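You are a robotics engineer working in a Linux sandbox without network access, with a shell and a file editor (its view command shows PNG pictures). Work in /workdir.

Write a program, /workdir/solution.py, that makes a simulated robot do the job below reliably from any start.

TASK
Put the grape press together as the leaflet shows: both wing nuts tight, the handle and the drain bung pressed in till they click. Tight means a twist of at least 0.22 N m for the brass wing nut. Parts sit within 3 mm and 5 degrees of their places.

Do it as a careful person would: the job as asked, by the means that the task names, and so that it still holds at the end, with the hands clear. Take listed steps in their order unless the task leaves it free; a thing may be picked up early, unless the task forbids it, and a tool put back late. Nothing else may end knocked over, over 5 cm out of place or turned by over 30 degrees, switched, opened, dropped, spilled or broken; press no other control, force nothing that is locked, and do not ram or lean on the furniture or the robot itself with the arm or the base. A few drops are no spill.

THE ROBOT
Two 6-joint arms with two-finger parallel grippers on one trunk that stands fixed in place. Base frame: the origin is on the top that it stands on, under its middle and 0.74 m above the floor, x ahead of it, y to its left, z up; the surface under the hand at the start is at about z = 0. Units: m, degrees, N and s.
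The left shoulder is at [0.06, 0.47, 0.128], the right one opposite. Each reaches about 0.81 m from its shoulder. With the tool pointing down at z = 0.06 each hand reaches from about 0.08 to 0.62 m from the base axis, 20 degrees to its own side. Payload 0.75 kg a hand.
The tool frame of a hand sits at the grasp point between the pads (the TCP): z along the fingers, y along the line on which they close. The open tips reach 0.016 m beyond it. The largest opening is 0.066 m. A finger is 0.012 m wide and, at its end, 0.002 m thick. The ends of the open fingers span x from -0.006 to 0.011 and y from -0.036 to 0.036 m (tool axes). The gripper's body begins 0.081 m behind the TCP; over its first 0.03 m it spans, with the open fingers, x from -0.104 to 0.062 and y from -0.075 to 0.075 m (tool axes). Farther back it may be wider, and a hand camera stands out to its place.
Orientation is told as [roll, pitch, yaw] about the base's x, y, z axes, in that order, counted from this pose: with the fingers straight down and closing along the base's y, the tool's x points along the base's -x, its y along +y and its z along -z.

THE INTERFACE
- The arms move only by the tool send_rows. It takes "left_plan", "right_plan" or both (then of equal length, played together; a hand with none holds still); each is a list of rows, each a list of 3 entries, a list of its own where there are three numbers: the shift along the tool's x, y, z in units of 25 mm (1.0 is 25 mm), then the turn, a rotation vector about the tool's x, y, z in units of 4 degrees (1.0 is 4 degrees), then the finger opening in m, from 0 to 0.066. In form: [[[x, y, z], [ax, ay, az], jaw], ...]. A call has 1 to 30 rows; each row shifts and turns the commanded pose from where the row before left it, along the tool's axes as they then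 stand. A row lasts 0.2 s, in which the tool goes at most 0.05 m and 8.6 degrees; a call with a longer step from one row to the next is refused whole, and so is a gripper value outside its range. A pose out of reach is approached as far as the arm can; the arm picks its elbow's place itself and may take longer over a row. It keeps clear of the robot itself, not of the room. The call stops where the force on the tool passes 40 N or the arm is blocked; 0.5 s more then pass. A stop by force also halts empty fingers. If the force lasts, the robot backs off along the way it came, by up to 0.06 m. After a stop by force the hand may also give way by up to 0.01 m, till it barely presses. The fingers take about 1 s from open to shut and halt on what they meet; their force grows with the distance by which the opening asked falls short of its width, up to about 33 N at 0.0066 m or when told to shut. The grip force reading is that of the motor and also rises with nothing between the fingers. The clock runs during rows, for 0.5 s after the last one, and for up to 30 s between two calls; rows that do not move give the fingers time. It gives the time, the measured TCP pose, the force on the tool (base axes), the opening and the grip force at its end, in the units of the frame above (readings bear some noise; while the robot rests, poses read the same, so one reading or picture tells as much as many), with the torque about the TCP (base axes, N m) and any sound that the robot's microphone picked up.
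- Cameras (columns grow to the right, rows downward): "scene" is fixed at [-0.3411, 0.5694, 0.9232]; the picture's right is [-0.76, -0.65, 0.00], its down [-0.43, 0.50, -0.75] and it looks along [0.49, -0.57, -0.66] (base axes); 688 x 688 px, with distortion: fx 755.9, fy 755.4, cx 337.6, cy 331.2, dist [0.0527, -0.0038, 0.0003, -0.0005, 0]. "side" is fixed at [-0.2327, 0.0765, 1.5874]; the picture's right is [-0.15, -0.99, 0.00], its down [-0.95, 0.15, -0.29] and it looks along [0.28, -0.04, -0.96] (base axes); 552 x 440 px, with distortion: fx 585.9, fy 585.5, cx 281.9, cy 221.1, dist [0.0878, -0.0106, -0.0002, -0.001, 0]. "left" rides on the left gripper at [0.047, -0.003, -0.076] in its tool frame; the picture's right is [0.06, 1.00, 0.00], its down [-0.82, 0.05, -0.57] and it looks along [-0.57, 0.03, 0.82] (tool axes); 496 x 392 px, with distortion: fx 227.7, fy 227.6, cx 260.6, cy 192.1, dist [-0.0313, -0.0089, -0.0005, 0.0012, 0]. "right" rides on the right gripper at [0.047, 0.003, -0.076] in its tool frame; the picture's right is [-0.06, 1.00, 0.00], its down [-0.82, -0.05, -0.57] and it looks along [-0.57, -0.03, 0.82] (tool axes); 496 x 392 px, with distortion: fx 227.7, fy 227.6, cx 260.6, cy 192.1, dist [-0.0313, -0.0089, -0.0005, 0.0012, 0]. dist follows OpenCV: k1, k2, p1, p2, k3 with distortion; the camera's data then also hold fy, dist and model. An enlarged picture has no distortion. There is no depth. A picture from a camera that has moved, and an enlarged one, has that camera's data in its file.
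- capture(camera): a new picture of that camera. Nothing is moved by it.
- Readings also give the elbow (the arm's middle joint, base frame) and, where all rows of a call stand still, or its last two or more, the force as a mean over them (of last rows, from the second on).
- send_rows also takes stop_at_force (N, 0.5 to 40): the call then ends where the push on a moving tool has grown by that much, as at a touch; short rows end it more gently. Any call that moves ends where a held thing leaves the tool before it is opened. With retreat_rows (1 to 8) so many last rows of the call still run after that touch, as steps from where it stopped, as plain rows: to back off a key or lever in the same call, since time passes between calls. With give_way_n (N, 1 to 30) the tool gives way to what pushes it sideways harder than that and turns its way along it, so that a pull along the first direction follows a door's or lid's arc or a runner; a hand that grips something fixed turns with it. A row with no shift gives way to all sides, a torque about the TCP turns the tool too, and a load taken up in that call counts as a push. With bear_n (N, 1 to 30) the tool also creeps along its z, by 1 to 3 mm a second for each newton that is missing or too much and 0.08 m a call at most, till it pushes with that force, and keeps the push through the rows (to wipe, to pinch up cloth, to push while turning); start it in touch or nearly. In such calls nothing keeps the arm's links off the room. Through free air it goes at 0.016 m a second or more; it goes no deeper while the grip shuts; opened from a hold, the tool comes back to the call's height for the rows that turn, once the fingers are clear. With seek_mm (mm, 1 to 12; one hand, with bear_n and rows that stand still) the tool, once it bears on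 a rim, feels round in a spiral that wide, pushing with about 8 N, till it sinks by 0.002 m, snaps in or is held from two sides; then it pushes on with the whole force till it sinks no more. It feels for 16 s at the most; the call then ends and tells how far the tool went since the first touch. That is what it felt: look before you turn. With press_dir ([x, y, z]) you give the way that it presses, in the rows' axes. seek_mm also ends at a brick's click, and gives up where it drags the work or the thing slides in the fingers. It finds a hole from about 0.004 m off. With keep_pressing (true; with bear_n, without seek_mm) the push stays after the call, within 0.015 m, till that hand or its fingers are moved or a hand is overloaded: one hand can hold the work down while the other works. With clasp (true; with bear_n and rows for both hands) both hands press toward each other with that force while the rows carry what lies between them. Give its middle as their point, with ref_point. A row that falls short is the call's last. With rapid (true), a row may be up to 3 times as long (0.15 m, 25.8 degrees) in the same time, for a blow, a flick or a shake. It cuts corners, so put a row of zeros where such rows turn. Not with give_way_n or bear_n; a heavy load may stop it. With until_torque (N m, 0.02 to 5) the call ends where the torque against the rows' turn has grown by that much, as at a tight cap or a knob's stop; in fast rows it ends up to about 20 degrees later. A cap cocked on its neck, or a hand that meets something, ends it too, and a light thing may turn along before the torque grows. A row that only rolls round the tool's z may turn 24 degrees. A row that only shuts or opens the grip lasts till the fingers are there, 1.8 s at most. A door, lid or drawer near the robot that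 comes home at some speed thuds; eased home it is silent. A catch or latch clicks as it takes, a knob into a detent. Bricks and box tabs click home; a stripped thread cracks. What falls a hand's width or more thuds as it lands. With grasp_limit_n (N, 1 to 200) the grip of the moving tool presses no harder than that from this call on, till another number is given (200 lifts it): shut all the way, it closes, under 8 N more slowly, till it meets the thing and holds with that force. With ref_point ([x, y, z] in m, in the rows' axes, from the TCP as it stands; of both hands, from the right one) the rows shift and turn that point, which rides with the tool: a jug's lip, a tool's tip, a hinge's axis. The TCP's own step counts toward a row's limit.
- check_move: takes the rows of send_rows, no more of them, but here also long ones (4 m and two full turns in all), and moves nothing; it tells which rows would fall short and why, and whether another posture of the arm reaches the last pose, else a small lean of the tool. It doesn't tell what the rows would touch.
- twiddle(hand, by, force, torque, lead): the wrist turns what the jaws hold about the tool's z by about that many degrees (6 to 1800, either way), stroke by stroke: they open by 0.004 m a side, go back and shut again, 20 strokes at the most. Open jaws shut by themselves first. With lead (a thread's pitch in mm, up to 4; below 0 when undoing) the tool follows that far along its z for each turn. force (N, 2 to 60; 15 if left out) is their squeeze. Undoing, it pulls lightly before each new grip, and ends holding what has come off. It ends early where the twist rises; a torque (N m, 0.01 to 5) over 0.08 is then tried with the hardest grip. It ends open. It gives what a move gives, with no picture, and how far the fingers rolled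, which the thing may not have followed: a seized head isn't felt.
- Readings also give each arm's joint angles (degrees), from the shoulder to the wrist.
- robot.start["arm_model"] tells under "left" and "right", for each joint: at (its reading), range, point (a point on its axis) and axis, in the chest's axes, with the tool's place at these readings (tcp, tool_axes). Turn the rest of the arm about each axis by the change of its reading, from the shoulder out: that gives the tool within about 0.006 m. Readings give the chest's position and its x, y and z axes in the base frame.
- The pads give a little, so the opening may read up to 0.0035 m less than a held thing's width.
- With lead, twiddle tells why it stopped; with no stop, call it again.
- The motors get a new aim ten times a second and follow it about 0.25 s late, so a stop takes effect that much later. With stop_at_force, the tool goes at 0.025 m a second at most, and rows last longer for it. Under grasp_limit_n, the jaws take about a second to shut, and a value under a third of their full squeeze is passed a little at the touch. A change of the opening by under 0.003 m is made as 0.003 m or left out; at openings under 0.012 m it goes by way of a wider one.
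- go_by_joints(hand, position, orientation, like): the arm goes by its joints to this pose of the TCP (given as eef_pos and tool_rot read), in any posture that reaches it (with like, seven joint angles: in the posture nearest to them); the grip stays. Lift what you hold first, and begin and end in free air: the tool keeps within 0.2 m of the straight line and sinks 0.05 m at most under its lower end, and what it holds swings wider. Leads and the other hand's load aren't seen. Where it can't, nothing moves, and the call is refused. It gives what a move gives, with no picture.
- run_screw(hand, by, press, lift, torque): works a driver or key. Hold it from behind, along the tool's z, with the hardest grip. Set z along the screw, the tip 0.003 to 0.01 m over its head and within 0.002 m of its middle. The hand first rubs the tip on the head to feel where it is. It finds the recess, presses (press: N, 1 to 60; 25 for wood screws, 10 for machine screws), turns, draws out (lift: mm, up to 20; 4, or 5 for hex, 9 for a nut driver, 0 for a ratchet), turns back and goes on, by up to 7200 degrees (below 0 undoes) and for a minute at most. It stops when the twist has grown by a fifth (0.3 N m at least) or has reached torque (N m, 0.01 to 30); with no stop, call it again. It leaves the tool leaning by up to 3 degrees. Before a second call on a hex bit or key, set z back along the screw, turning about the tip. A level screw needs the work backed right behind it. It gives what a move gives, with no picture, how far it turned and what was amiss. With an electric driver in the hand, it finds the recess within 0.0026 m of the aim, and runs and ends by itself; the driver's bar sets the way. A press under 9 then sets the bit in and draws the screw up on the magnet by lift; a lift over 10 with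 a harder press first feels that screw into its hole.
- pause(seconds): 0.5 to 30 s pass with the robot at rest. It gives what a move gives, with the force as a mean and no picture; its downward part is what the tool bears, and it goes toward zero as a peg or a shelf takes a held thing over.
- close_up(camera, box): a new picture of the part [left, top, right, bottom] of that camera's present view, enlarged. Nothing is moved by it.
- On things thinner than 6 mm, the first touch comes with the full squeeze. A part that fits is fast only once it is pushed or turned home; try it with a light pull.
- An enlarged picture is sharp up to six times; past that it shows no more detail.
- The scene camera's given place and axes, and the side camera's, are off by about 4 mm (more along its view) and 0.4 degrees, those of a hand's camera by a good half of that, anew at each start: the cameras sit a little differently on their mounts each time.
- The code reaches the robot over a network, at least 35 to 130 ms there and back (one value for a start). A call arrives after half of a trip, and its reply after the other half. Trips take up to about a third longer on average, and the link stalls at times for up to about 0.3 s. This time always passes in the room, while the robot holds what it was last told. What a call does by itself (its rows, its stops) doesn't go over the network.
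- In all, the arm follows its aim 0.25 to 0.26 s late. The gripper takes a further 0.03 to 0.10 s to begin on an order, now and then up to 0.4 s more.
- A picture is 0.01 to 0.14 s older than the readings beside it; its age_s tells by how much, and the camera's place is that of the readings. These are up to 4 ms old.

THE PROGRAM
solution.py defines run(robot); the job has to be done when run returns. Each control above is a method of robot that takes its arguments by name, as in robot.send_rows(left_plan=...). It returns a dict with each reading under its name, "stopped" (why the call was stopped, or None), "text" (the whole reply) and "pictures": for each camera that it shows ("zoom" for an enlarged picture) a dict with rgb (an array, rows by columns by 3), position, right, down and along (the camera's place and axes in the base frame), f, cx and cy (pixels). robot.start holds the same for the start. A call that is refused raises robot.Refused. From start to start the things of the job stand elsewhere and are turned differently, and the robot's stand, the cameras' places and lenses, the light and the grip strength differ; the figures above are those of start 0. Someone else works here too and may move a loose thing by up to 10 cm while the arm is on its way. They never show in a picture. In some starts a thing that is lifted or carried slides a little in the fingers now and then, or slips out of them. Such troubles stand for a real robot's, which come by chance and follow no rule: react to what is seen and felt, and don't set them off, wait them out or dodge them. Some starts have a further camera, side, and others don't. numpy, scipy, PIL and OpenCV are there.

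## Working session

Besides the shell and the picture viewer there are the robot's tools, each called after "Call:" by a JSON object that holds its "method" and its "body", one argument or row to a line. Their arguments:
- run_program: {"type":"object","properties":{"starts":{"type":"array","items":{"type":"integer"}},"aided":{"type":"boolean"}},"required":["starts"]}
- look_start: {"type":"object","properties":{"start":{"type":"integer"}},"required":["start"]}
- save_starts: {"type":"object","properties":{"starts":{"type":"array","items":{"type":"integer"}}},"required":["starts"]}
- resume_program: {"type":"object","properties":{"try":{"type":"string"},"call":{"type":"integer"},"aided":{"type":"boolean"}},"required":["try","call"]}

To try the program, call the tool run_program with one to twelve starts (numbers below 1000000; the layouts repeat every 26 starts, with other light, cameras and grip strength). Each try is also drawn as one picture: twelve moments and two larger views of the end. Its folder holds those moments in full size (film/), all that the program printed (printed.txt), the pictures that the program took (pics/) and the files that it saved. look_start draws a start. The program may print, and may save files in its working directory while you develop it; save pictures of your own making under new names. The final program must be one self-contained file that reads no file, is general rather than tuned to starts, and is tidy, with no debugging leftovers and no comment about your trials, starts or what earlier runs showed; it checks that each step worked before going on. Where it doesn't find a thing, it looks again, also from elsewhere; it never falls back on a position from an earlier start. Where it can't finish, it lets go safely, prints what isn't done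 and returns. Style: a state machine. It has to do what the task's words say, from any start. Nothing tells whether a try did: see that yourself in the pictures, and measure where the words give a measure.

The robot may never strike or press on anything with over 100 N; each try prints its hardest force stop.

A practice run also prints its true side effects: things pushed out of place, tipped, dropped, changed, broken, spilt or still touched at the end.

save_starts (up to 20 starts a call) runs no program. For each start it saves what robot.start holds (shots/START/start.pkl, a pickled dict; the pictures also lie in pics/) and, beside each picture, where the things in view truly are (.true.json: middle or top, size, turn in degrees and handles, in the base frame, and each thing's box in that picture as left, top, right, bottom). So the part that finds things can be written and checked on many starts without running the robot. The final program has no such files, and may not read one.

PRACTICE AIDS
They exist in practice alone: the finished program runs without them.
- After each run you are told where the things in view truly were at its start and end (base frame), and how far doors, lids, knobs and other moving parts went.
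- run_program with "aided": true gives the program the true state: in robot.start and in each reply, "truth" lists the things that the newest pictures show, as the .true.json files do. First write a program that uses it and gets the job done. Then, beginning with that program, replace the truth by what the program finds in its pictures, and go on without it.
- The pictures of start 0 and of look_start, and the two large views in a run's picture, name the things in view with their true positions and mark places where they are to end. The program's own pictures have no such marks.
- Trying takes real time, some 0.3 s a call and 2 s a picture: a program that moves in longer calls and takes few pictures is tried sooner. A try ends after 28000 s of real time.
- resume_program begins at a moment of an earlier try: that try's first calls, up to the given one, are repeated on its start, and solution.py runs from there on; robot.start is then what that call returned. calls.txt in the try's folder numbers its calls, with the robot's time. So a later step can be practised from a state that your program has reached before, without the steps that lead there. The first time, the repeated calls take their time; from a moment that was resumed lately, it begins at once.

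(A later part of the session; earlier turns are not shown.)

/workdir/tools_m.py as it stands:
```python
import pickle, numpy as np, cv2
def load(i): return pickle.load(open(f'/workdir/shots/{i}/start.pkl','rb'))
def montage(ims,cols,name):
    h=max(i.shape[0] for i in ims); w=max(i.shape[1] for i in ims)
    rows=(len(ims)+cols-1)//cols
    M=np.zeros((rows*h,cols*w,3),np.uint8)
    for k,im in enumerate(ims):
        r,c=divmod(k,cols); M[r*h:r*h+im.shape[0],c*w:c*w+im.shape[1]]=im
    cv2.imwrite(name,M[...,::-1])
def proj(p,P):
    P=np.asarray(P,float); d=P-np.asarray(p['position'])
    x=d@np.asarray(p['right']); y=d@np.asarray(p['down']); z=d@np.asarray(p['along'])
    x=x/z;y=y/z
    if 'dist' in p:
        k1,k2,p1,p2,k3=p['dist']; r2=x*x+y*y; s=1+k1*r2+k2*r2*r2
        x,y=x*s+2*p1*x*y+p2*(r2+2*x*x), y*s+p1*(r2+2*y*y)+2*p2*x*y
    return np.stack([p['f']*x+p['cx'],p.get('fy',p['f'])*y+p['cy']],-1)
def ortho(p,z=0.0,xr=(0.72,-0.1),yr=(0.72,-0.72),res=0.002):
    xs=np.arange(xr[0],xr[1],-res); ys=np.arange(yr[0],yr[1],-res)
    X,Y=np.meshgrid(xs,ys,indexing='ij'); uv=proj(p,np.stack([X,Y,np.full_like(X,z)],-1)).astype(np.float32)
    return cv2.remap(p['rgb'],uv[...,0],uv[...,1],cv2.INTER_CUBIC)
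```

View /workdir/tmp/s0.png

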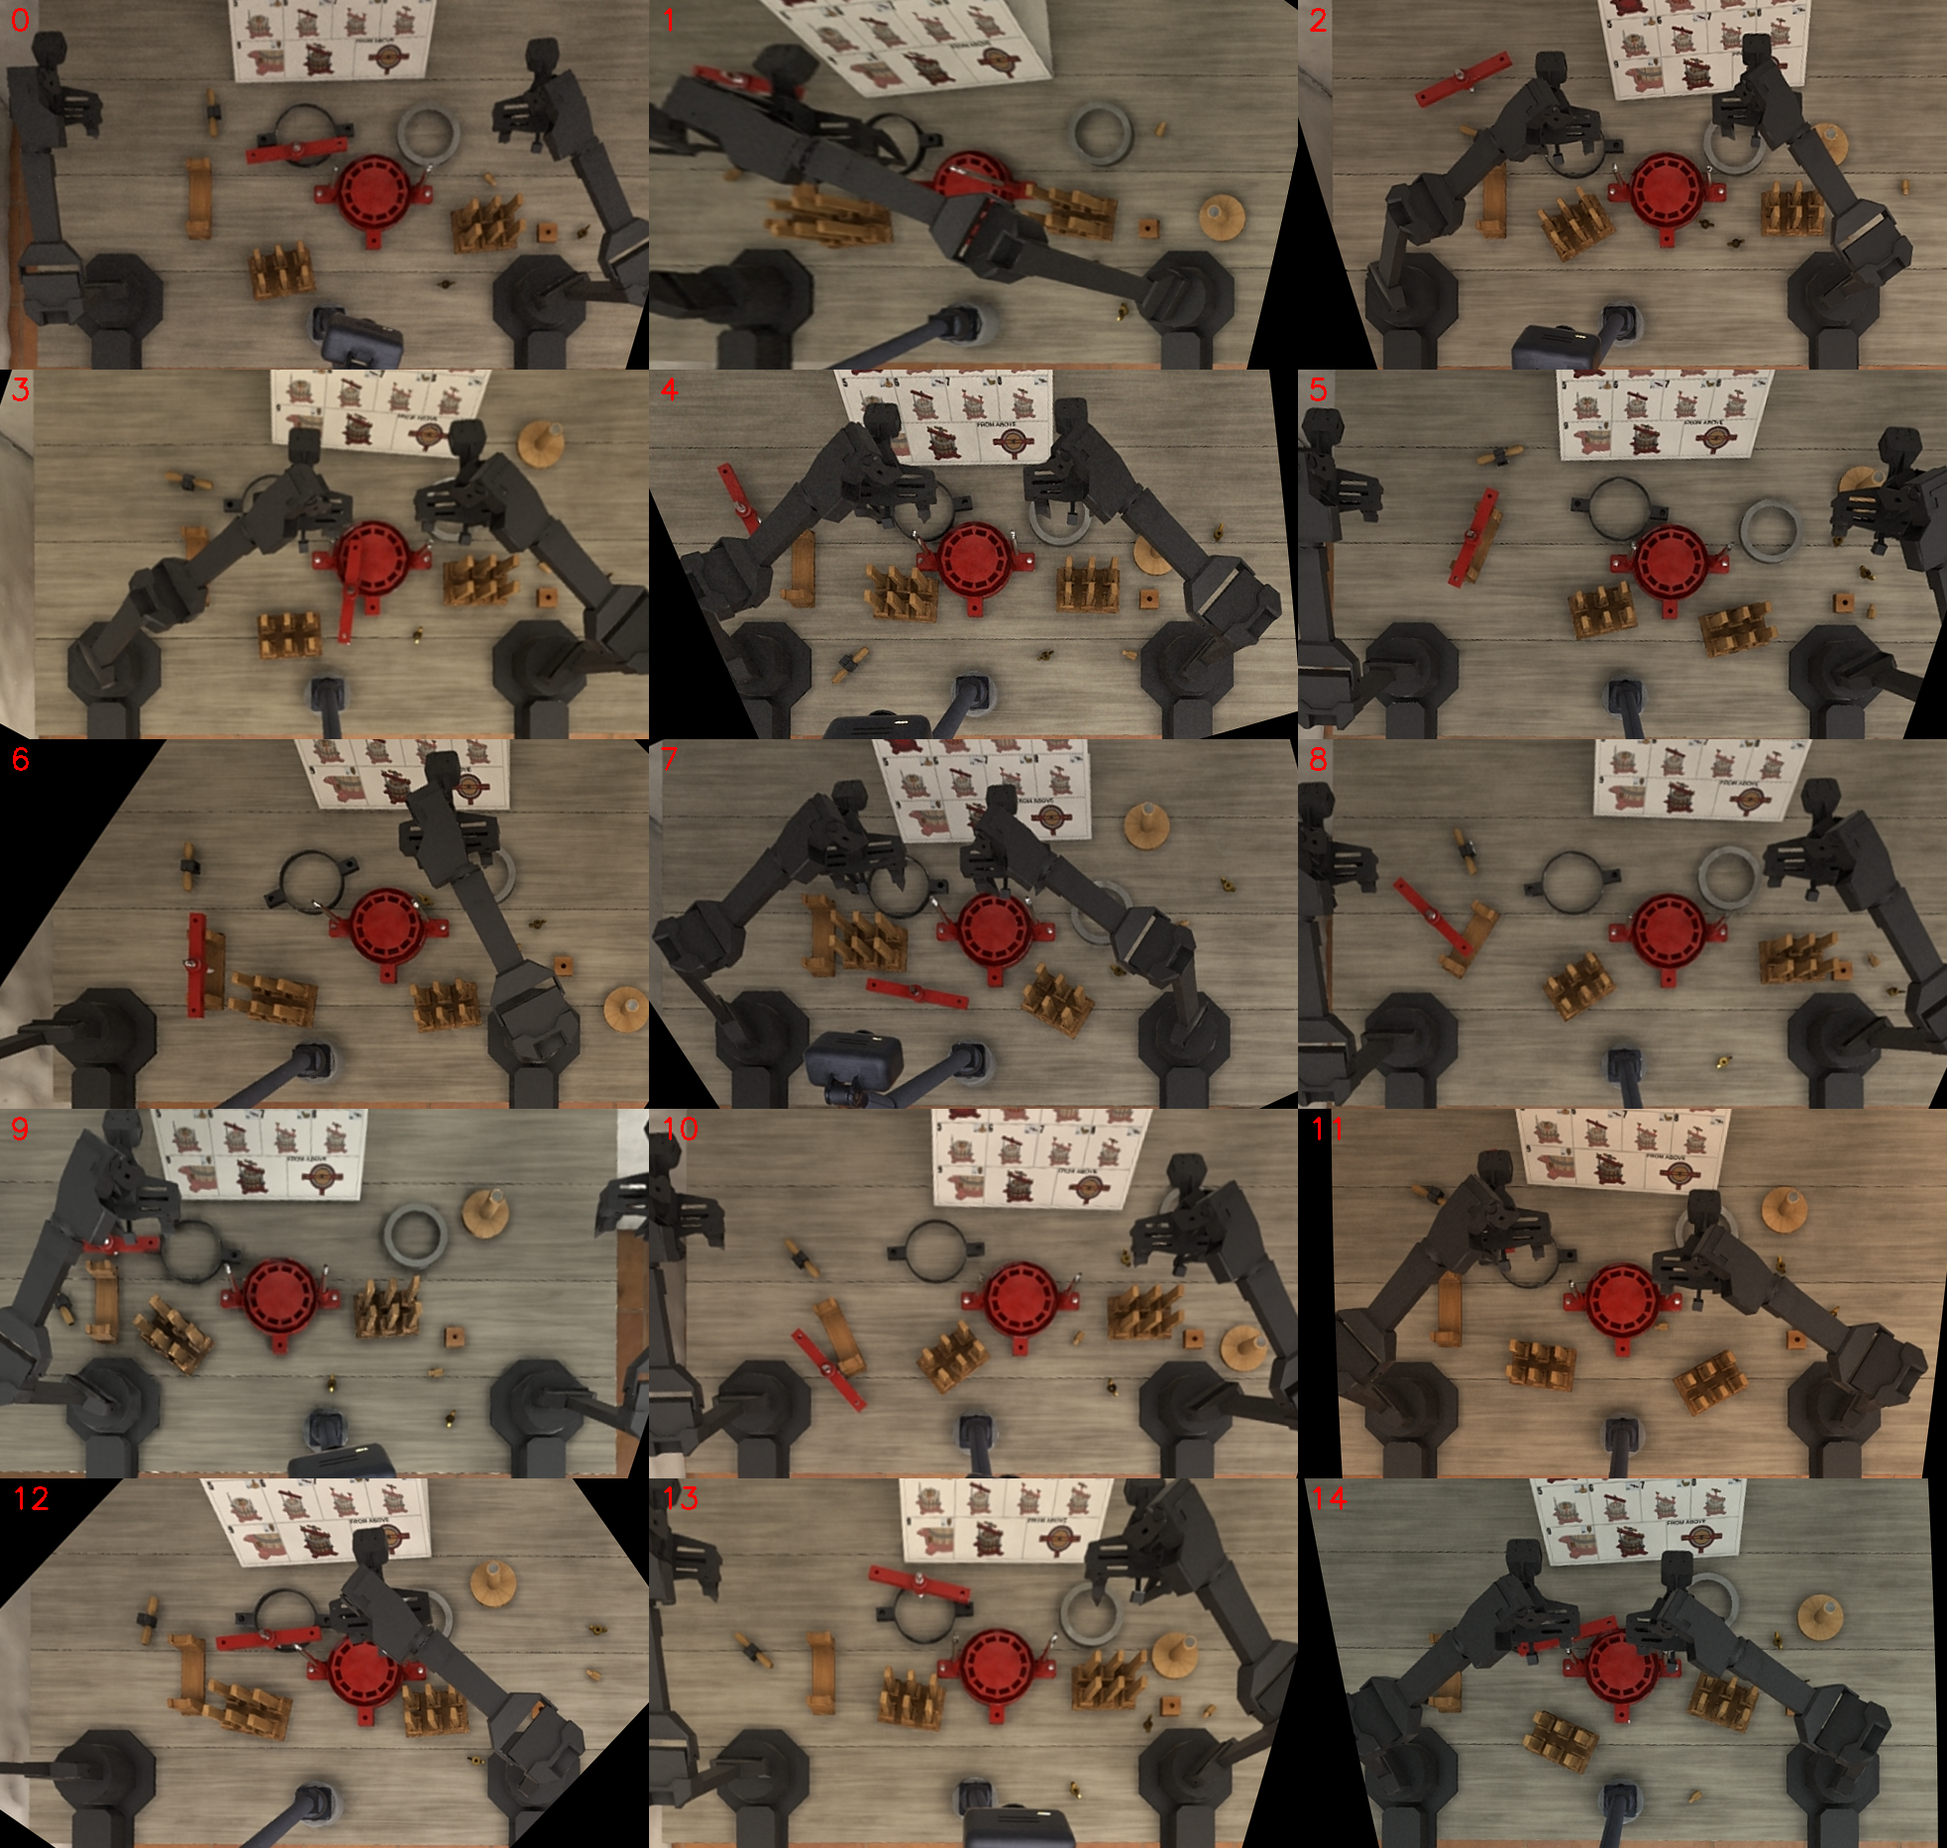

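View /workdir/tmp/s14.png

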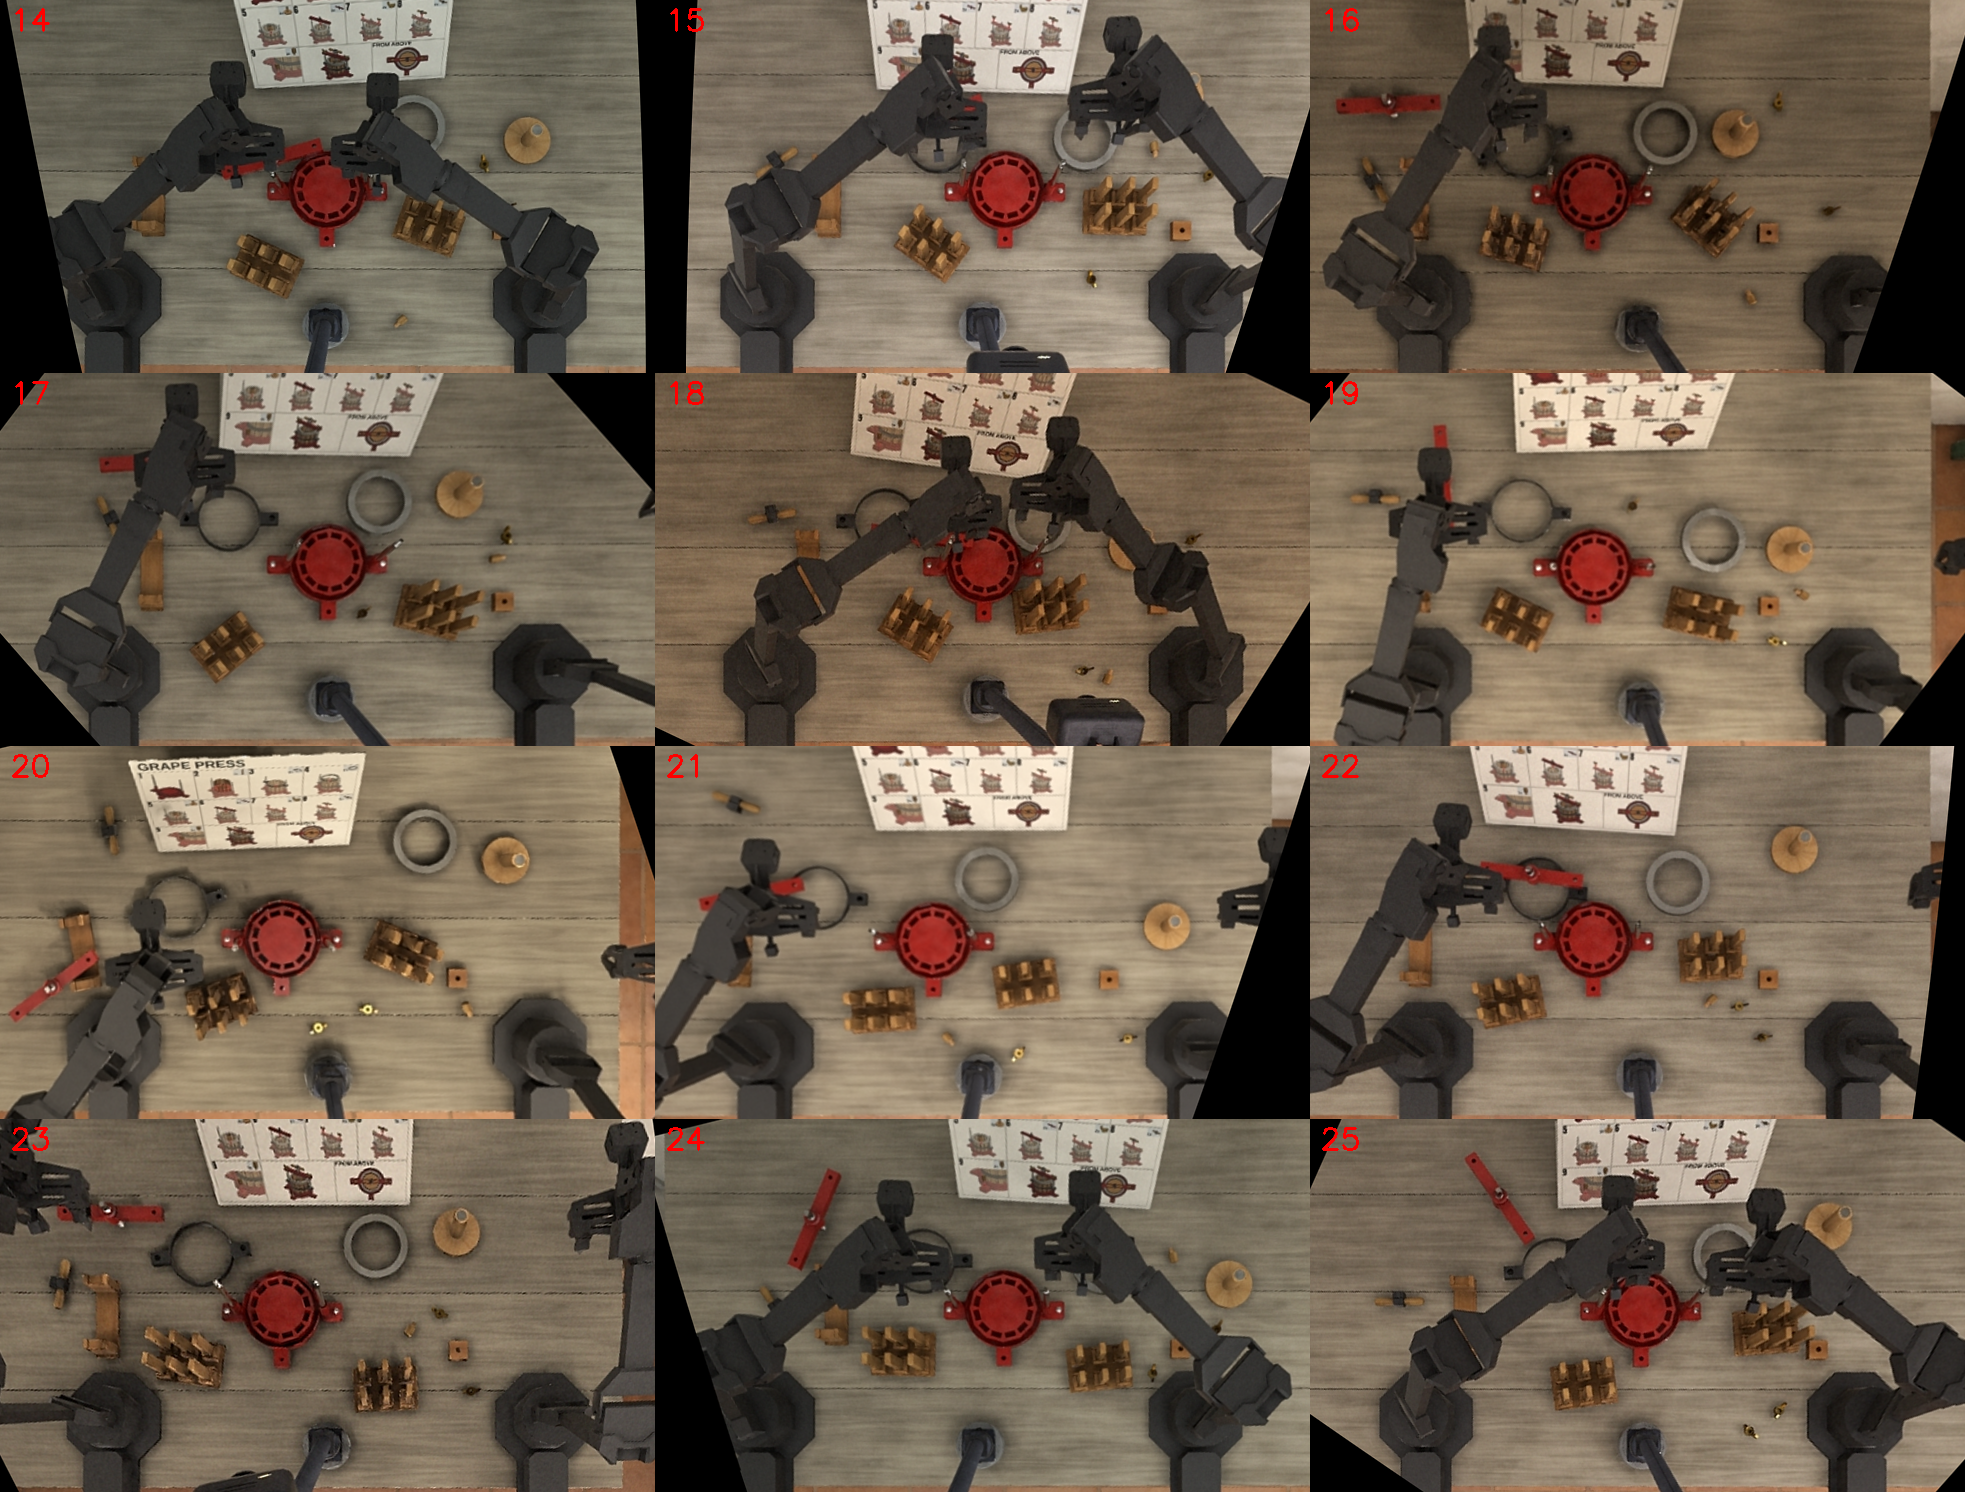

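```bash
cd /workdir
cat > solution.py <<'E'
import numpy as np, time, pickle
from scipy.spatial.transform import Rotation as Ro
R0=np.diag([-1.,1,-1])
def rot(rpy): return Ro.from_euler('xyz',rpy,degrees=True).as_matrix()@R0
def run(robot):
    log=[]
    def show(tag,r,t0):
        print(tag,'real %.1f'%(time.time()-t0),'t',r['t'],r['right_eef_pos'],r['right_tool_rot'],r['right_force'],r['right_joint angles'],r['right_width'],r['stopped'],list(r.get('pictures',{})))
    r=robot.start
    def rel(dp,drot=(0,0,0),n=1,jaw=0.066,R=R0):
        d=R.T@np.array(dp)/n/0.025; w=np.array(drot)/n/4
        return [[list(map(float,d)),list(map(float,w)),jaw]]*n
    t0=time.time(); r=robot.send_rows(right_plan=rel([0,0.24,-0.02],n=10)); show('move',r,t0); print(r['text']); print(r.keys())
    for k in range(3):
        t0=time.time(); r=robot.send_rows(right_plan=rel([0,0,0])); show('zero',r,t0)
    for k in range(8):
        t0=time.time(); r=robot.send_rows(right_plan=rel([0,0.001,0])); show('y+1',r,t0)
    for k in range(8):
        t0=time.time(); r=robot.send_rows(right_plan=rel([0,-0.001,0])); show('y-1',r,t0)
    for k in range(6):
        t0=time.time(); r=robot.send_rows(right_plan=rel([0,0,0.001])); show('z+1',r,t0)
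    t0=time.time(); r=robot.pause(seconds=10); show('pause',r,t0)
    t0=time.time(); r=robot.capture(camera='right'); print(time.time()-t0, r.keys())
    t0=time.time(); a=r['pictures']['right']['rgb'].mean(); print(time.time()-t0)
    t0=time.time(); r=robot.close_up(camera='right',box=[140,0,380,190]); print(time.time()-t0, r['text'])
    t0=time.time(); a=r['pictures']['zoom']['rgb'].shape; print(a,time.time()-t0)
    t0=time.time(); r=robot.check_move(right_plan=rel([0.4,0,0])); print(time.time()-t0, r)
    t0=time.time(); r=robot.go_by_joints(hand='right',position=[0.29,-0.1,0.25],orientation=[0,0,60]); show('joints',r,t0); print(r['text'])
    t0=time.time(); r=robot.capture(camera='right'); print(time.time()-t0)
    t0=time.time(); r=robot.send_rows(right_plan=rel([0,0,0],n=6,jaw=0.0)); show('shut',r,t0);print(r['text'])
    t0=time.time(); r=robot.capture(camera='right'); print(time.time()-t0)
    t0=time.time(); r=robot.capture(camera='scene'); print(time.time()-t0)
    import os; print(os.getcwd(), os.cpu_count())
E
```

```text
(no output)
```

Call:
{"method": "run_program", "body": {
  "starts": [0]
}}

```text
start 0: the program ran to its end; ended at 36 s after 35 calls; force stops 0; side effects: none; picture: runs/004_start0/film.png
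truly, at the start (base frame, m): oak stave middle [0.083, 0.144, 0.066], turned -80.0 degrees; oak stave middle [0.134, 0.153, 0.066], turned -80.0 degrees; oak stave middle [0.091, 0.098, 0.066], turned -80.0 degrees; oak stave middle [0.143, 0.108, 0.066], turned -80.0 degrees; oak stave middle [0.1, 0.053, 0.066], turned -80.0 degrees; oak stave middle [0.151, 0.062, 0.066], turned -80.0 degrees; oak stave middle [0.187, -0.304, 0.066], turned -84.0 degrees; oak stave middle [0.239, -0.298, 0.066], turned -84.0 degrees; oak stave middle [0.192, -0.349, 0.066], turned -84.0 degrees; oak stave middle [0.244, -0.344, 0.066], turned -84.0 degrees; oak stave middle [0.197, -0.395, 0.066], turned -84.0 degrees; oak stave middle [0.249, -0.39, 0.066], turned -84.0 degrees; black eared hoop middle [0.425, 0.051, 0.008], turned -83.0 degrees; tinned top hoop middle [0.426, -0.221, 0.01], turned 79.0 degrees; press follower middle [0.439, -0.531, 0.042], turned -156.0 degrees; red press beam middle [0.377, 0.071, 0.044], turned 98.0 degrees
truly, at the end (base frame, m): oak stave middle [0.083, 0.144, 0.066], turned -80.0 degrees; oak stave middle [0.134, 0.153, 0.066], turned -80.0 degrees; oak stave middle [0.091, 0.098, 0.066], turned -80.0 degrees; oak stave middle [0.143, 0.108, 0.066], turned -80.0 degrees; oak stave middle [0.1, 0.053, 0.066], turned -80.0 degrees; oak stave middle [0.151, 0.062, 0.066], turned -80.0 degrees; oak stave middle [0.187, -0.304, 0.066], turned -84.0 degrees; oak stave middle [0.239, -0.298, 0.066], turned -84.0 degrees; oak stave middle [0.192, -0.349, 0.066], turned -84.0 degrees; oak stave middle [0.244, -0.344, 0.066], turned -84.0 degrees; oak stave middle [0.197, -0.395, 0.066], turned -84.0 degrees; oak stave middle [0.249, -0.39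, 0.066], turned -84.0 degrees; black eared hoop middle [0.425, 0.051, 0.008], turned -83.0 degrees; tinned top hoop middle [0.426, -0.221, 0.01], turned 79.0 degrees; press follower middle [0.439, -0.531, 0.042], turned -156.0 degrees; red press beam middle [0.377, 0.071, 0.044], turned 98.0 degrees
] [-0.1, -0.6, -2.6] [57.0, 20.8, 0.0, 51.4, 0.3, 109.1, 57.0] 0.0661 None []
0.6974790096282959 dict_keys(['stopped', 'text', 'taken', 'pictures'])
0.0003085136413574219
0.3450815677642822 1.95 times; it has an f, cx and cy of its own
(388, 496, 3) 3.814697265625e-06
0.12340593338012695 {'stopped': None, 'text': 'right hand would fall short: row 1 (row 1: joint 5 at its end (1 is at the shoulder); short by 0.322 m and 0.0 degrees; no clear posture reaches the last pose from here)', 'right hand would fall short': 'row 1 (row 1: joint 5 at its end (1 is at the shoulder); short by 0.322 m and 0.0 degrees; no clear posture reaches the last pose from here)', 'pictures': {}}
joints real 0.9 t 33.5 [0.2929, -0.097, 0.2322] [0.1, 2.4, 59.4] [11.8, 18.8, 8.6] [58.0, 18.3, 0.0, 64.5, 0.1, 99.6, -1.5] 0.0661 None []
t: 33.5
left_eef_pos: [0.2999, 0.4699, 0.3261]
left_tool_rot: [0.0, 0.4, -0.2]
left_force: [0.4, 0.2, 0.3]
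left_ft_torque: [0.0, 0.0, -0.04]
left_width: 0.0661
left_finger_force: 0.0
left_joint angles: [0.0, -19.3, 0.0, 90.9, 0.0, 108.9, -0.3]
left_elbow: [0.017, 0.47, 0.4313]
right_eef_pos: [0.2929, -0.097, 0.2322]
right_tool_rot: [0.1, 2.4, 59.4]
right_force: [11.8, 18.8, 8.6]
right_ft_torque: [-0.31, 0.18, -0.01]
right_width: 0.0661
right_finger_force: 0.2
right_joint angles: [58.0, 18.3, 0.0, 64.5, 0.1, 99.6, -1.5]
right_elbow: [0.1402, -0.3421, 0.394]
chest position: [-0.0, 0.0, 0.128]
chest axes: [[1.0, 0.0, 0.0], [0.0, 1.0, 0.0], [0.0, 0.0, 1.0]]
0.4400451183319092
shut real 1.4 t 36.1 [0.2914, -0.0969, 0.2331] [0.2, 2.4, 59.9] [6.7, 11.3, 3.2] [58.1, 18.1, 0.0, 64.7, 0.1, 99.7, -1.8] 0.0 None []
t: 36.1
left_eef_pos: [0.2999, 0.4699, 0.3261]
left_tool_rot: [0.0, 0.4, -0.2]
left_force: [0.3, 0.6, -0.1]
left_mean force: [0.13, 0.17, -0.12]
left_ft_torque: [0.01, 0.03, -0.02]
left_width: 0.0661
left_finger_force: 0.1
left_joint angles: [0.0, -19.3, 0.0, 90.9, 0.0, 108.9, -0.3]
left_elbow: [0.017, 0.47, 0.4313]
right_eef_pos: [0.2914, -0.0969, 0.2331]
right_tool_rot: [0.2, 2.4, 59.9]
right_force: [6.7, 11.3, 3.2]
right_mean force: [7.52, 11.49, 2.98]
right_ft_torque: [-0.12, 0.18, 0.02]
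right_width: 0.0
right_finger_force: 24.0
right_joint angles: [58.1, 18.1, 0.0, 64.7, 0.1, 99.7, -1.8]
right_elbow: [0.139, -0.3429, 0.395]
right joints allow a turn about the tool's z of: [170.0, -170.0]
chest position: [-0.0, 0.0, 0.128]
chest axes: [[1.0, 0.0, 0.0], [0.0, 1.0, 0.0], [0.0, 0.0, 1.0]]
0.47690892219543457
0.6989016532897949
/workdir/runs/004_start0 2
```

```bash
cd /workdir; d=$(ls -d runs/* | tail -1); cat $d/printed.txt | cut -c1-420; ls $d/pics | grep png | tr '\n' ' '
```

```text
move real 1.6 t 2.6 [0.3, -0.1003, 0.2804] [-0.1, 0.4, 0.2] [-10.4, -16.6, -12.3] [56.9, 19.2, 0.0, 53.7, 0.3, 107.4, 56.8] 0.0661 None []
t: 2.6
left_eef_pos: [0.3, 0.4703, 0.3261]
left_tool_rot: [0.0, 0.4, -0.1]
left_force: [0.5, 0.7, 0.2]
left_ft_torque: [0.03, -0.01, -0.05]
left_width: 0.0661
left_finger_force: 0.1
left_joint angles: [-0.1, -19.3, 0.0, 90.9, 0.0, 108.9, -0.3]
left_elbow: [0.017, 0.47, 0.4313]
right_eef_pos: [0.3, -0.1003, 0.2804]
right_tool_rot: [-0.1, 0.4, 0.2]
right_force: [-10.4, -16.6, -12.3]
right_ft_torque: [0.34, -0.12, 0.07]
right_width: 0.0661
right_finger_force: 0.0
right_joint angles: [56.9, 19.2, 0.0, 53.7, 0.3, 107.4, 56.8]
right_elbow: [0.1448, -0.3401, 0.3921]
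right joints allow a turn about the tool's z of: [110.0, -230.0]
chest position: [-0.0, 0.0, 0.128]
chest axes: [[1.0, 0.0, 0.0], [0.0, 1.0, 0.0], [0.0, 0.0, 1.0]]
dict_keys(['stopped', 'text', 't', 'left_eef_pos', 'left_tool_rot', 'left_force', 'left_ft_torque', 'left_width', 'left_finger_force', 'left_joint angles', 'left_elbow', 'right_eef_pos', 'right_tool_rot', 'right_force', 'right_ft_torque', 'right_width', 'right_finger_force', 'right_joint angles', 'right_elbow', "right joints allow a turn about the tool's z of", 'chest position', 'chest axes', 'pictures'])
zero real 0.5 t 3.4 [0.3001, -0.1001, 0.2806] [-0.2, 0.4, 0.2] [-9.9, -16.2, -13.6] [56.9, 19.3, 0.0, 53.4, 0.3, 107.6, 56.8] 0.0661 None []
zero real 0.5 t 4.1 [0.3001, -0.1, 0.2807] [-0.1, 0.4, 0.2] [-9.6, -15.7, -11.6] [56.9, 19.4, 0.0, 53.4, 0.3, 107.6, 56.8] 0.0661 None []
zero real 0.4 t 4.9 [0.3001, -0.1, 0.2808] [-0.1, 0.4, 0.2] [-9.8, -14.2, -10.5] [56.9, 19.4, 0.0, 53.3, 0.3, 107.6, 56.8] 0.0661 None []
y+1 real 0.4 t 5.6 [0.3004, -0.0993, 0.2803] [-0.2, 0.4, 0.1] [-10.5, -16.8, -12.4] [56.9, 19.6, 0.0, 53.0, 0.3, 107.8, 56.8] 0.0661 None []
y+1 real 0.8 t 6.3 [0.3004, -0.0991, 0.2804] [-0.2, 0.4, 0.1] [-10.5, -16.1, -12.0] [56.9, 19.7, 0.0, 53.0, 0.3, 107.8, 56.8] 0.0661 None []
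y+1 real 0.5 t 7.1 [0.3, -0.0973, 0.2797] [-0.2, 0.5, 0.1] [-11.0, -18.1, -12.4] [57.1, 20.0, 0.0, 52.5, 0.3, 107.9, 57.0] 0.0661 None []
y+1 real 0.4 t 7.8 [0.3007, -0.0964, 0.2802] [-0.2, 0.5, 0.1] [-10.9, -17.4, -13.4] [57.1, 20.3, 0.0, 52.0, 0.3, 108.2, 57.0] 0.0661 None []
y+1 real 0.4 t 8.6 [0.3005, -0.0961, 0.2802] [-0.2, 0.5, 0.1] [-7.0, -14.0, -8.5] [57.1, 20.4, 0.0, 51.9, 0.3, 108.2, 57.1] 0.0661 None []
y+1 real 0.5 t 9.3 [0.3001, -0.0949, 0.2796] [-0.2, 0.5, 0.1] [-10.2, -17.5, -13.1] [57.3, 20.6, 0.0, 51.6, 0.3, 108.2, 57.2] 0.0661 None []
y+1 real 0.5 t 10.1 [0.3002, -0.0938, 0.2801] [-0.2, 0.5, 0.2] [-10.3, -18.3, -12.7] [57.3, 20.9, 0.0, 51.1, 0.3, 108.5, 57.2] 0.0661 None []
y+1 real 0.5 t 10.8 [0.3, -0.0934, 0.2806] [-0.2, 0.4, 0.2] [-11.7, -18.7, -13.0] [57.4, 21.0, 0.0, 50.8, 0.3, 108.6, 57.3] 0.0661 None []
y-1 real 0.8 t 11.5 [0.3002, -0.0932, 0.2805] [-0.2, 0.4, 0.2] [-5.6, -10.3, -6.0] [57.4, 21.0, 0.0, 50.8, 0.3, 108.6, 57.2] 0.0661 None []
y-1 real 0.4 t 12.3 [0.3003, -0.0932, 0.2804] [-0.2, 0.4, 0.2] [3.6, 6.2, 8.0] [57.4, 21.0, 0.0, 50.8, 0.3, 108.6, 57.2] 0.0661 None []
y-1 real 0.6 t 13.2 [0.2999, -0.0937, 0.2782] [-0.6, 0.7, 0.2] [4.0, 6.4, 6.9] [57.4, 21.0, 0.0, 51.3, 0.3, 108.5, 57.2] 0.0661 None []
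y-1 real 0.5 t 13.9 [0.2997, -0.0941, 0.2768] [-0.7, 0.8, 0.2] [7.3, 11.1, 9.4] [57.4, 21.1, 0.0, 51.5, 0.3, 108.5, 57.2] 0.0661 None []
y-1 real 0.4 t 14.7 [0.2995, -0.0942, 0.2758] [-0.8, 0.8, 0.1] [6.3, 12.4, 9.3] [57.3, 21.1, 0.0, 51.7, 0.3, 108.4, 57.2] 0.0661 None []
y-1 real 0.5 t 15.4 [0.2999, -0.0948, 0.2733] [-1.1, 1.0, 0.1] [9.8, 14.8, 10.3] [57.3, 21.1, 0.0, 52.2, 0.3, 108.2, 57.2] 0.0661 None []
y-1 real 0.5 t 16.2 [0.3003, -0.0952, 0.272] [-1.3, 1.1, 0.1] [10.3, 16.0, 10.9] [57.2, 21.0, 0.0, 52.5, 0.3, 108.1, 57.1] 0.0661 None []
y-1 real 0.8 t 16.9 [0.3001, -0.096, 0.2696] [-1.5, 1.3, 0.1] [11.6, 18.7, 11.4] [57.2, 21.0, 0.0, 53.0, 0.3, 108.0, 57.1] 0.0661 None []
z+1 real 0.5 t 17.6 [0.3005, -0.0963, 0.2696] [-1.5, 1.3, 0.1] [3.5, 6.0, 0.5] [57.1, 21.0, 0.0, 53.0, 0.3, 108.0, 57.0] 0.0661 None []
z+1 real 0.4 t 18.4 [0.3009, -0.0965, 0.2698] [-1.6, 1.3, 0.1] [-3.5, -2.6, -9.1] [57.1, 21.0, 0.0, 53.0, 0.3, 108.0, 57.0] 0.0661 None []
z+1 real 0.5 t 19.1 [0.3007, -0.0968, 0.2705] [-1.5, 1.3, 0.1] [-3.4, -4.3, -9.0] [57.1, 21.0, 0.0, 52.9, 0.3, 108.1, 57.0] 0.0661 None []
z+1 real 0.4 t 19.9 [0.3009, -0.0969, 0.273] [-1.4, 1.2, 0.1] [-3.6, -4.1, -9.7] [57.0, 21.0, 0.0, 52.4, 0.3, 108.5, 57.0] 0.0661 None []
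z+1 real 0.5 t 20.6 [0.3007, -0.0971, 0.274] [-1.4, 1.2, 0.1] [-3.8, -5.0, -9.4] [57.0, 20.9, 0.0, 52.3, 0.3, 108.6, 57.0] 0.0661 None []
z+1 real 0.4 t 21.4 [0.3006, -0.0971, 0.2758] [-1.3, 1.1, 0.1] [-4.4, -6.4, -10.2] [57.0, 20.9, 0.0, 51.9, 0.3, 108.8, 57.0] 0.0661 None []
pause real 5.8 t 31.9 [0.301, -0.0975, 0.2793] [-0.9, 0.9, 0.0] [-0.1, -0.6, -2.6] [57.0, 20.8, 0.0, 51.4, 0.3, 109.1, 57.0] 0.0661 None []
0.6974790096282959 dict_keys(['stopped', 'text', 'taken', 'pictures'])
0.0003085136413574219
0.3450815677642822 1.95 times; it has an f, cx and cy of its own
(388, 496, 3) 3.814697265625e-06
0.12340593338012695 {'stopped': None, 'text': 'right hand would fall short: row 1 (row 1: joint 5 at its end (1 is at the shoulder); short by 0.322 m and 0.0 degrees; no clear posture reaches the last pose from here)', 'right hand would fall short': 'row 1 (row 1: joint 5 at its end (1 is at the shoulder); short by 0.322 m and 0.0 degrees; no clear posture reaches the last pose from here)', 'pictures': {}}
joints real 0.9 t 33.5 [0.2929, -0.097, 0.2322] [0.1, 2.4, 59.4] [11.8, 18.8, 8.6] [58.0, 18.3, 0.0, 64.5, 0.1, 99.6, -1.5] 0.0661 None []
t: 33.5
left_eef_pos: [0.2999, 0.4699, 0.3261]
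left_tool_rot: [0.0, 0.4, -0.2]
left_force: [0.4, 0.2, 0.3]
left_ft_torque: [0.0, 0.0, -0.04]
left_width: 0.0661
left_finger_force: 0.0
left_joint angles: [0.0, -19.3, 0.0, 90.9, 0.0, 108.9, -0.3]
left_elbow: [0.017, 0.47, 0.4313]
right_eef_pos: [0.2929, -0.097, 0.2322]
right_tool_rot: [0.1, 2.4, 59.4]
right_force: [11.8, 18.8, 8.6]
right_ft_torque: [-0.31, 0.18, -0.01]
right_width: 0.0661
right_finger_force: 0.2
right_joint angles: [58.0, 18.3, 0.0, 64.5, 0.1, 99.6, -1.5]
right_elbow: [0.1402, -0.3421, 0.394]
chest position: [-0.0, 0.0, 0.128]
chest axes: [[1.0, 0.0, 0.0], [0.0, 1.0, 0.0], [0.0, 0.0, 1.0]]
0.4400451183319092
shut real 1.4 t 36.1 [0.2914, -0.0969, 0.2331] [0.2, 2.4, 59.9] [6.7, 11.3, 3.2] [58.1, 18.1, 0.0, 64.7, 0.1, 99.7, -1.8] 0.0 None []
t: 36.1
left_eef_pos: [0.2999, 0.4699, 0.3261]
left_tool_rot: [0.0, 0.4, -0.2]
left_force: [0.3, 0.6, -0.1]
left_mean force: [0.13, 0.17, -0.12]
left_ft_torque: [0.01, 0.03, -0.02]
left_width: 0.0661
left_finger_force: 0.1
left_joint angles: [0.0, -19.3, 0.0, 90.9, 0.0, 108.9, -0.3]
left_elbow: [0.017, 0.47, 0.4313]
right_eef_pos: [0.2914, -0.0969, 0.2331]
right_tool_rot: [0.2, 2.4, 59.9]
right_force: [6.7, 11.3, 3.2]
right_mean force: [7.52, 11.49, 2.98]
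right_ft_torque: [-0.12, 0.18, 0.02]
right_width: 0.0
right_finger_force: 24.0
right_joint angles: [58.1, 18.1, 0.0, 64.7, 0.1, 99.7, -1.8]
right_elbow: [0.139, -0.3429, 0.395]
right joints allow a turn about the tool's z of: [170.0, -170.0]
chest position: [-0.0, 0.0, 0.128]
chest axes: [[1.0, 0.0, 0.0], [0.0, 1.0, 0.0], [0.0, 0.0, 1.0]]
0.47690892219543457
0.6989016532897949
/workdir/runs/004_start0 2
000_left.png 000_right.png 000_scene.png 000_side.png 033_right.png 034_zoom.png 037_right.png 039_right.png 040_scene.png 
```

```bash
cd /workdir
python3 -c "
from tools_m import *
for i in range(0,40,4):
    s=load(i); m=s['arm_model']['right']; P=np.array(m['point']); print(i,s['chest position'],s['chest axes'][0],P[1],np.linalg.norm(P[3]-P[1]).round(4),np.linalg.norm(P[5]-P[3]).round(4),np.linalg.norm(m['tcp']-P[5]).round(4), np.round(np.array(m['tcp'])+s['chest position']-s['right_eef_pos'],4))
    for h in ('left','right'):
        p=s['pictures'][h]
        from scipy.spatial.transform import Rotation as Ro
        R=Ro.from_euler('xyz',s[h+'_tool_rot'],degrees=True).as_matrix()@np.diag([-1.,1,-1])
        print('   ',(R.T@(p['position']-s[h+'_eef_pos'])).round(4),(R.T@p['right']).round(4),(R.T@p['along']).round(4),p['f'],p['cx'],p['cy'],p['dist'])
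"
cat > solution.py <<'E'
import numpy as np, time, pickle
from scipy.spatial.transform import Rotation as Ro
R0=np.diag([-1.,1,-1])
def rot(rpy): return Ro.from_euler('xyz',rpy,degrees=True).as_matrix()@R0
def run(robot):
    log=[]; rng=np.random.default_rng(1)
    cmd={h:[np.array(robot.start[h+'_eef_pos']),rot(robot.start[h+'_tool_rot'])] for h in('left','right')}
    def rec(tag,h,r):
        log.append(dict(tag=tag,h=h,cmd=[cmd[h][0].copy(),cmd[h][1].copy()],r={k:v for k,v in r.items() if k!='text'}))
    def move(h,p,R,step=0.03,jaw=0.066,tag='move'):
        p0,Rc=cmd[h]; w=Ro.from_matrix(Rc.T@R).as_rotvec(); d=np.array(p)-p0
        n=int(max(1,np.ceil(np.linalg.norm(d)/step),np.ceil(np.degrees(np.linalg.norm(w))/7)))
        rows=[]
        for k in range(n):
            Rk=Rc@Ro.from_rotvec(w*k/n).as_matrix()
            rows.append([(Rk.T@d/n/0.025).tolist(),(np.degrees(w)/n/4).tolist(),jaw])
        for k in range(0,n,30): r=robot.send_rows(**{h+'_plan':rows[k:k+30]})
        cmd[h]=[np.array(p,float),R]; rec(tag,h,r); return r
    def pic(h):
        r=robot.capture(camera=h); log[-1]['pic']=r['pictures'][h]
    B=np.array([0.29,-0.1,0.0])
    for h,y0 in (('right',60),('left',-60)):
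        for k in range(22):
            yaw=y0+rng.uniform(-90,90) if k else y0
            R=rot([rng.uniform(-8,8),rng.uniform(-8,8),yaw])
            p=B+[rng.uniform(-.05,.05),rng.uniform(-.05,.05),rng.uniform(0.23,0.28)]+R[:,0]*0.05
            if h=='left': p[1]=max(p[1],-0.06); p[2]=min(p[2],0.25)
            move(h,p,R,step=[0.03,0.01][k%2])
            for j in range(2): move(h,p,R,tag='zero')
            pic(h)
        move(h,[0.3,-0.4 if h=='right' else 0.4,0.3],rot([0,0,0]))
    pickle.dump(log,open('log.pkl','wb'))
E
```

```text
0 [-0.0, 0.0, 0.128] [1.0, -0.0002, 0.0] [ 0.06 -0.47  0.  ] 0.3059 0.3001 0.1997 [-0.0001  0.     -0.0003]
    [ 0.0481 -0.0031 -0.0754] [0.0602 0.9982 0.0019] [-0.573   0.0331  0.8188] 227.7 260.6 192.1 [-0.0313 -0.0089 -0.0005  0.0012  0.    ]
    [ 0.0469  0.0024 -0.0748] [-5.870e-02  9.983e-01  8.000e-04] [-0.5734 -0.0344  0.8186] 227.7 260.6 192.1 [-0.0313 -0.0089 -0.0005  0.0012  0.    ]
4 [-0.0001, 0.0001, 0.128] [1.0, -0.0002, 0.0] [ 0.06 -0.47  0.  ] 0.3059 0.3 0.1997 [0.0001 0.0001 0.0002]
    [ 0.0459 -0.003  -0.0754] [ 5.990e-02  9.983e-01 -9.000e-04] [-0.5743  0.0352  0.8179] 227.7 260.6 192.1 [-0.0313 -0.0089 -0.0005  0.0012  0.    ]
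    [ 0.0469  0.0033 -0.0754] [-5.950e-02  9.982e-01 -5.000e-04] [-0.5746 -0.0338  0.8177] 227.7 260.6 192.1 [-0.0313 -0.0089 -0.0005  0.0012  0.    ]
8 [0.0001, -0.0, 0.128] [1.0, -0.0002, 0.0] [ 0.06 -0.47  0.  ] 0.3059 0.3 0.1997 [ 0.0002  0.0001 -0.0001]
    [ 0.0462 -0.004  -0.0753] [5.990e-02 9.982e-01 6.000e-04] [-0.5735  0.034   0.8184] 227.7 260.6 192.1 [-0.0313 -0.0089 -0.0005  0.0012  0.    ]
    [ 0.0465  0.0031 -0.0749] [-5.990e-02  9.981e-01 -7.000e-04] [-0.5742 -0.0339  0.8179] 227.7 260.6 192.1 [-0.0313 -0.0089 -0.0005  0.0012  0.    ]
12 [-0.0, 0.0002, 0.1279] [1.0, -0.0002, 0.0] [ 0.06 -0.47  0.  ] 0.3058 0.3001 0.1997 [ 0.0001  0.0002 -0.0003]
    [ 0.0483 -0.0018 -0.0756] [0.0585 0.9983 0.0011] [-0.5733  0.0327  0.8187] 227.7 260.6 192.1 [-0.0313 -0.0089 -0.0005  0.0012  0.    ]
    [ 0.0473  0.0022 -0.0749] [-5.980e-02  9.982e-01 -5.000e-04] [-0.5736 -0.0339  0.8184] 227.7 260.6 192.1 [-0.0313 -0.0089 -0.0005  0.0012  0.    ]
16 [0.0, -0.0001, 0.1279] [1.0, 0.0, 0.0] [ 0.06 -0.47  0.  ] 0.3059 0.3 0.1997 [0.0002 0.     0.    ]
    [ 0.0468 -0.0036 -0.0755] [ 0.0596  0.9982 -0.    ] [-0.5753  0.0343  0.8173] 227.7 260.6 192.1 [-0.0313 -0.0089 -0.0005  0.0012  0.    ]
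    [ 0.0467  0.0029 -0.0753] [-6.030e-02  9.982e-01 -4.000e-04] [-0.5749 -0.0344  0.8175] 227.7 260.6 192.1 [-0.0313 -0.0089 -0.0005  0.0012  0.    ]
20 [0.0001, 0.0001, 0.1279] [1.0, 0.0, 0.0] [ 0.06 -0.47  0.  ] 0.3058 0.3 0.1997 [ 0.0001  0.0002 -0.0002]
    [ 0.0465 -0.0038 -0.0756] [5.850e-02 9.982e-01 2.000e-04] [-0.5737  0.0335  0.8185] 227.7 260.6 192.1 [-0.0313 -0.0089 -0.0005  0.0012  0.    ]
    [ 0.0465  0.003  -0.0751] [-6.100e-02  9.982e-01  9.000e-04] [-0.573  -0.0358  0.8189] 227.7 260.6 192.1 [-0.0313 -0.0089 -0.0005  0.0012  0.    ]
24 [-0.0001, -0.0, 0.1279] [1.0, 0.0, 0.0] [ 0.06 -0.47  0.  ] 0.3059 0.3 0.1997 [-0.0001  0.     -0.0002]
    [ 0.0464 -0.002  -0.0755] [ 0.059   0.9983 -0.    ] [-0.5731  0.0338  0.8187] 227.7 260.6 192.1 [-0.0313 -0.0089 -0.0005  0.0012  0.    ]
    [ 0.0473  0.0031 -0.075 ] [-6.060e-02  9.981e-01  4.000e-04] [-0.573  -0.0352  0.8188] 227.7 260.6 192.1 [-0.0313 -0.0089 -0.0005  0.0012  0.    ]
28 [0.0001, 0.0, 0.1279] [1.0, -0.0002, 0.0] [ 0.06 -0.47  0.  ] 0.3059 0.3 0.1997 [ 0.0003 -0.0001 -0.0001]
    [ 0.0459 -0.0019 -0.0753] [ 6.080e-02  9.982e-01 -9.000e-04] [-0.5757  0.0358  0.8169] 227.7 260.6 192.1 [-0.0313 -0.0089 -0.0005  0.0012  0.    ]
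    [ 0.0472  0.003  -0.0752] [-5.880e-02  9.982e-01 -6.000e-04] [-0.5756 -0.0335  0.817 ] 227.7 260.6 192.1 [-0.0313 -0.0089 -0.0005  0.0012  0.    ]
32 [-0.0001, -0.0001, 0.128] [1.0, -0.0002, 0.0] [ 0.06 -0.47  0.  ] 0.3059 0.2999 0.1998 [-0.0001  0.0001  0.0001]
    [ 0.0466 -0.0038 -0.0755] [5.890e-02 9.982e-01 4.000e-04] [-0.5756  0.0337  0.817 ] 227.7 260.6 192.1 [-0.0313 -0.0089 -0.0005  0.0012  0.    ]
    [ 0.0468  0.0032 -0.0752] [-0.0593  0.9982  0.001 ] [-0.5757 -0.0351  0.817 ] 227.7 260.6 192.1 [-0.0313 -0.0089 -0.0005  0.0012  0.    ]
36 [-0.0001, -0.0, 0.128] [1.0, -0.0002, 0.0] [ 0.06 -0.47  0.  ] 0.3058 0.3 0.1997 [0.0001 0.0002 0.0002]
    [ 0.047  -0.004  -0.0754] [ 0.059   0.9982 -0.0013] [-0.5727  0.0349  0.819 ] 227.7 260.6 192.1 [-0.0313 -0.0089 -0.0005  0.0012  0.    ]
    [ 0.0467  0.0029 -0.0755] [-6.020e-02  9.982e-01 -3.000e-04] [-0.5739 -0.0344  0.8182] 227.7 260.6 192.1 [-0.0313 -0.0089 -0.0005  0.0012  0.    ]
```

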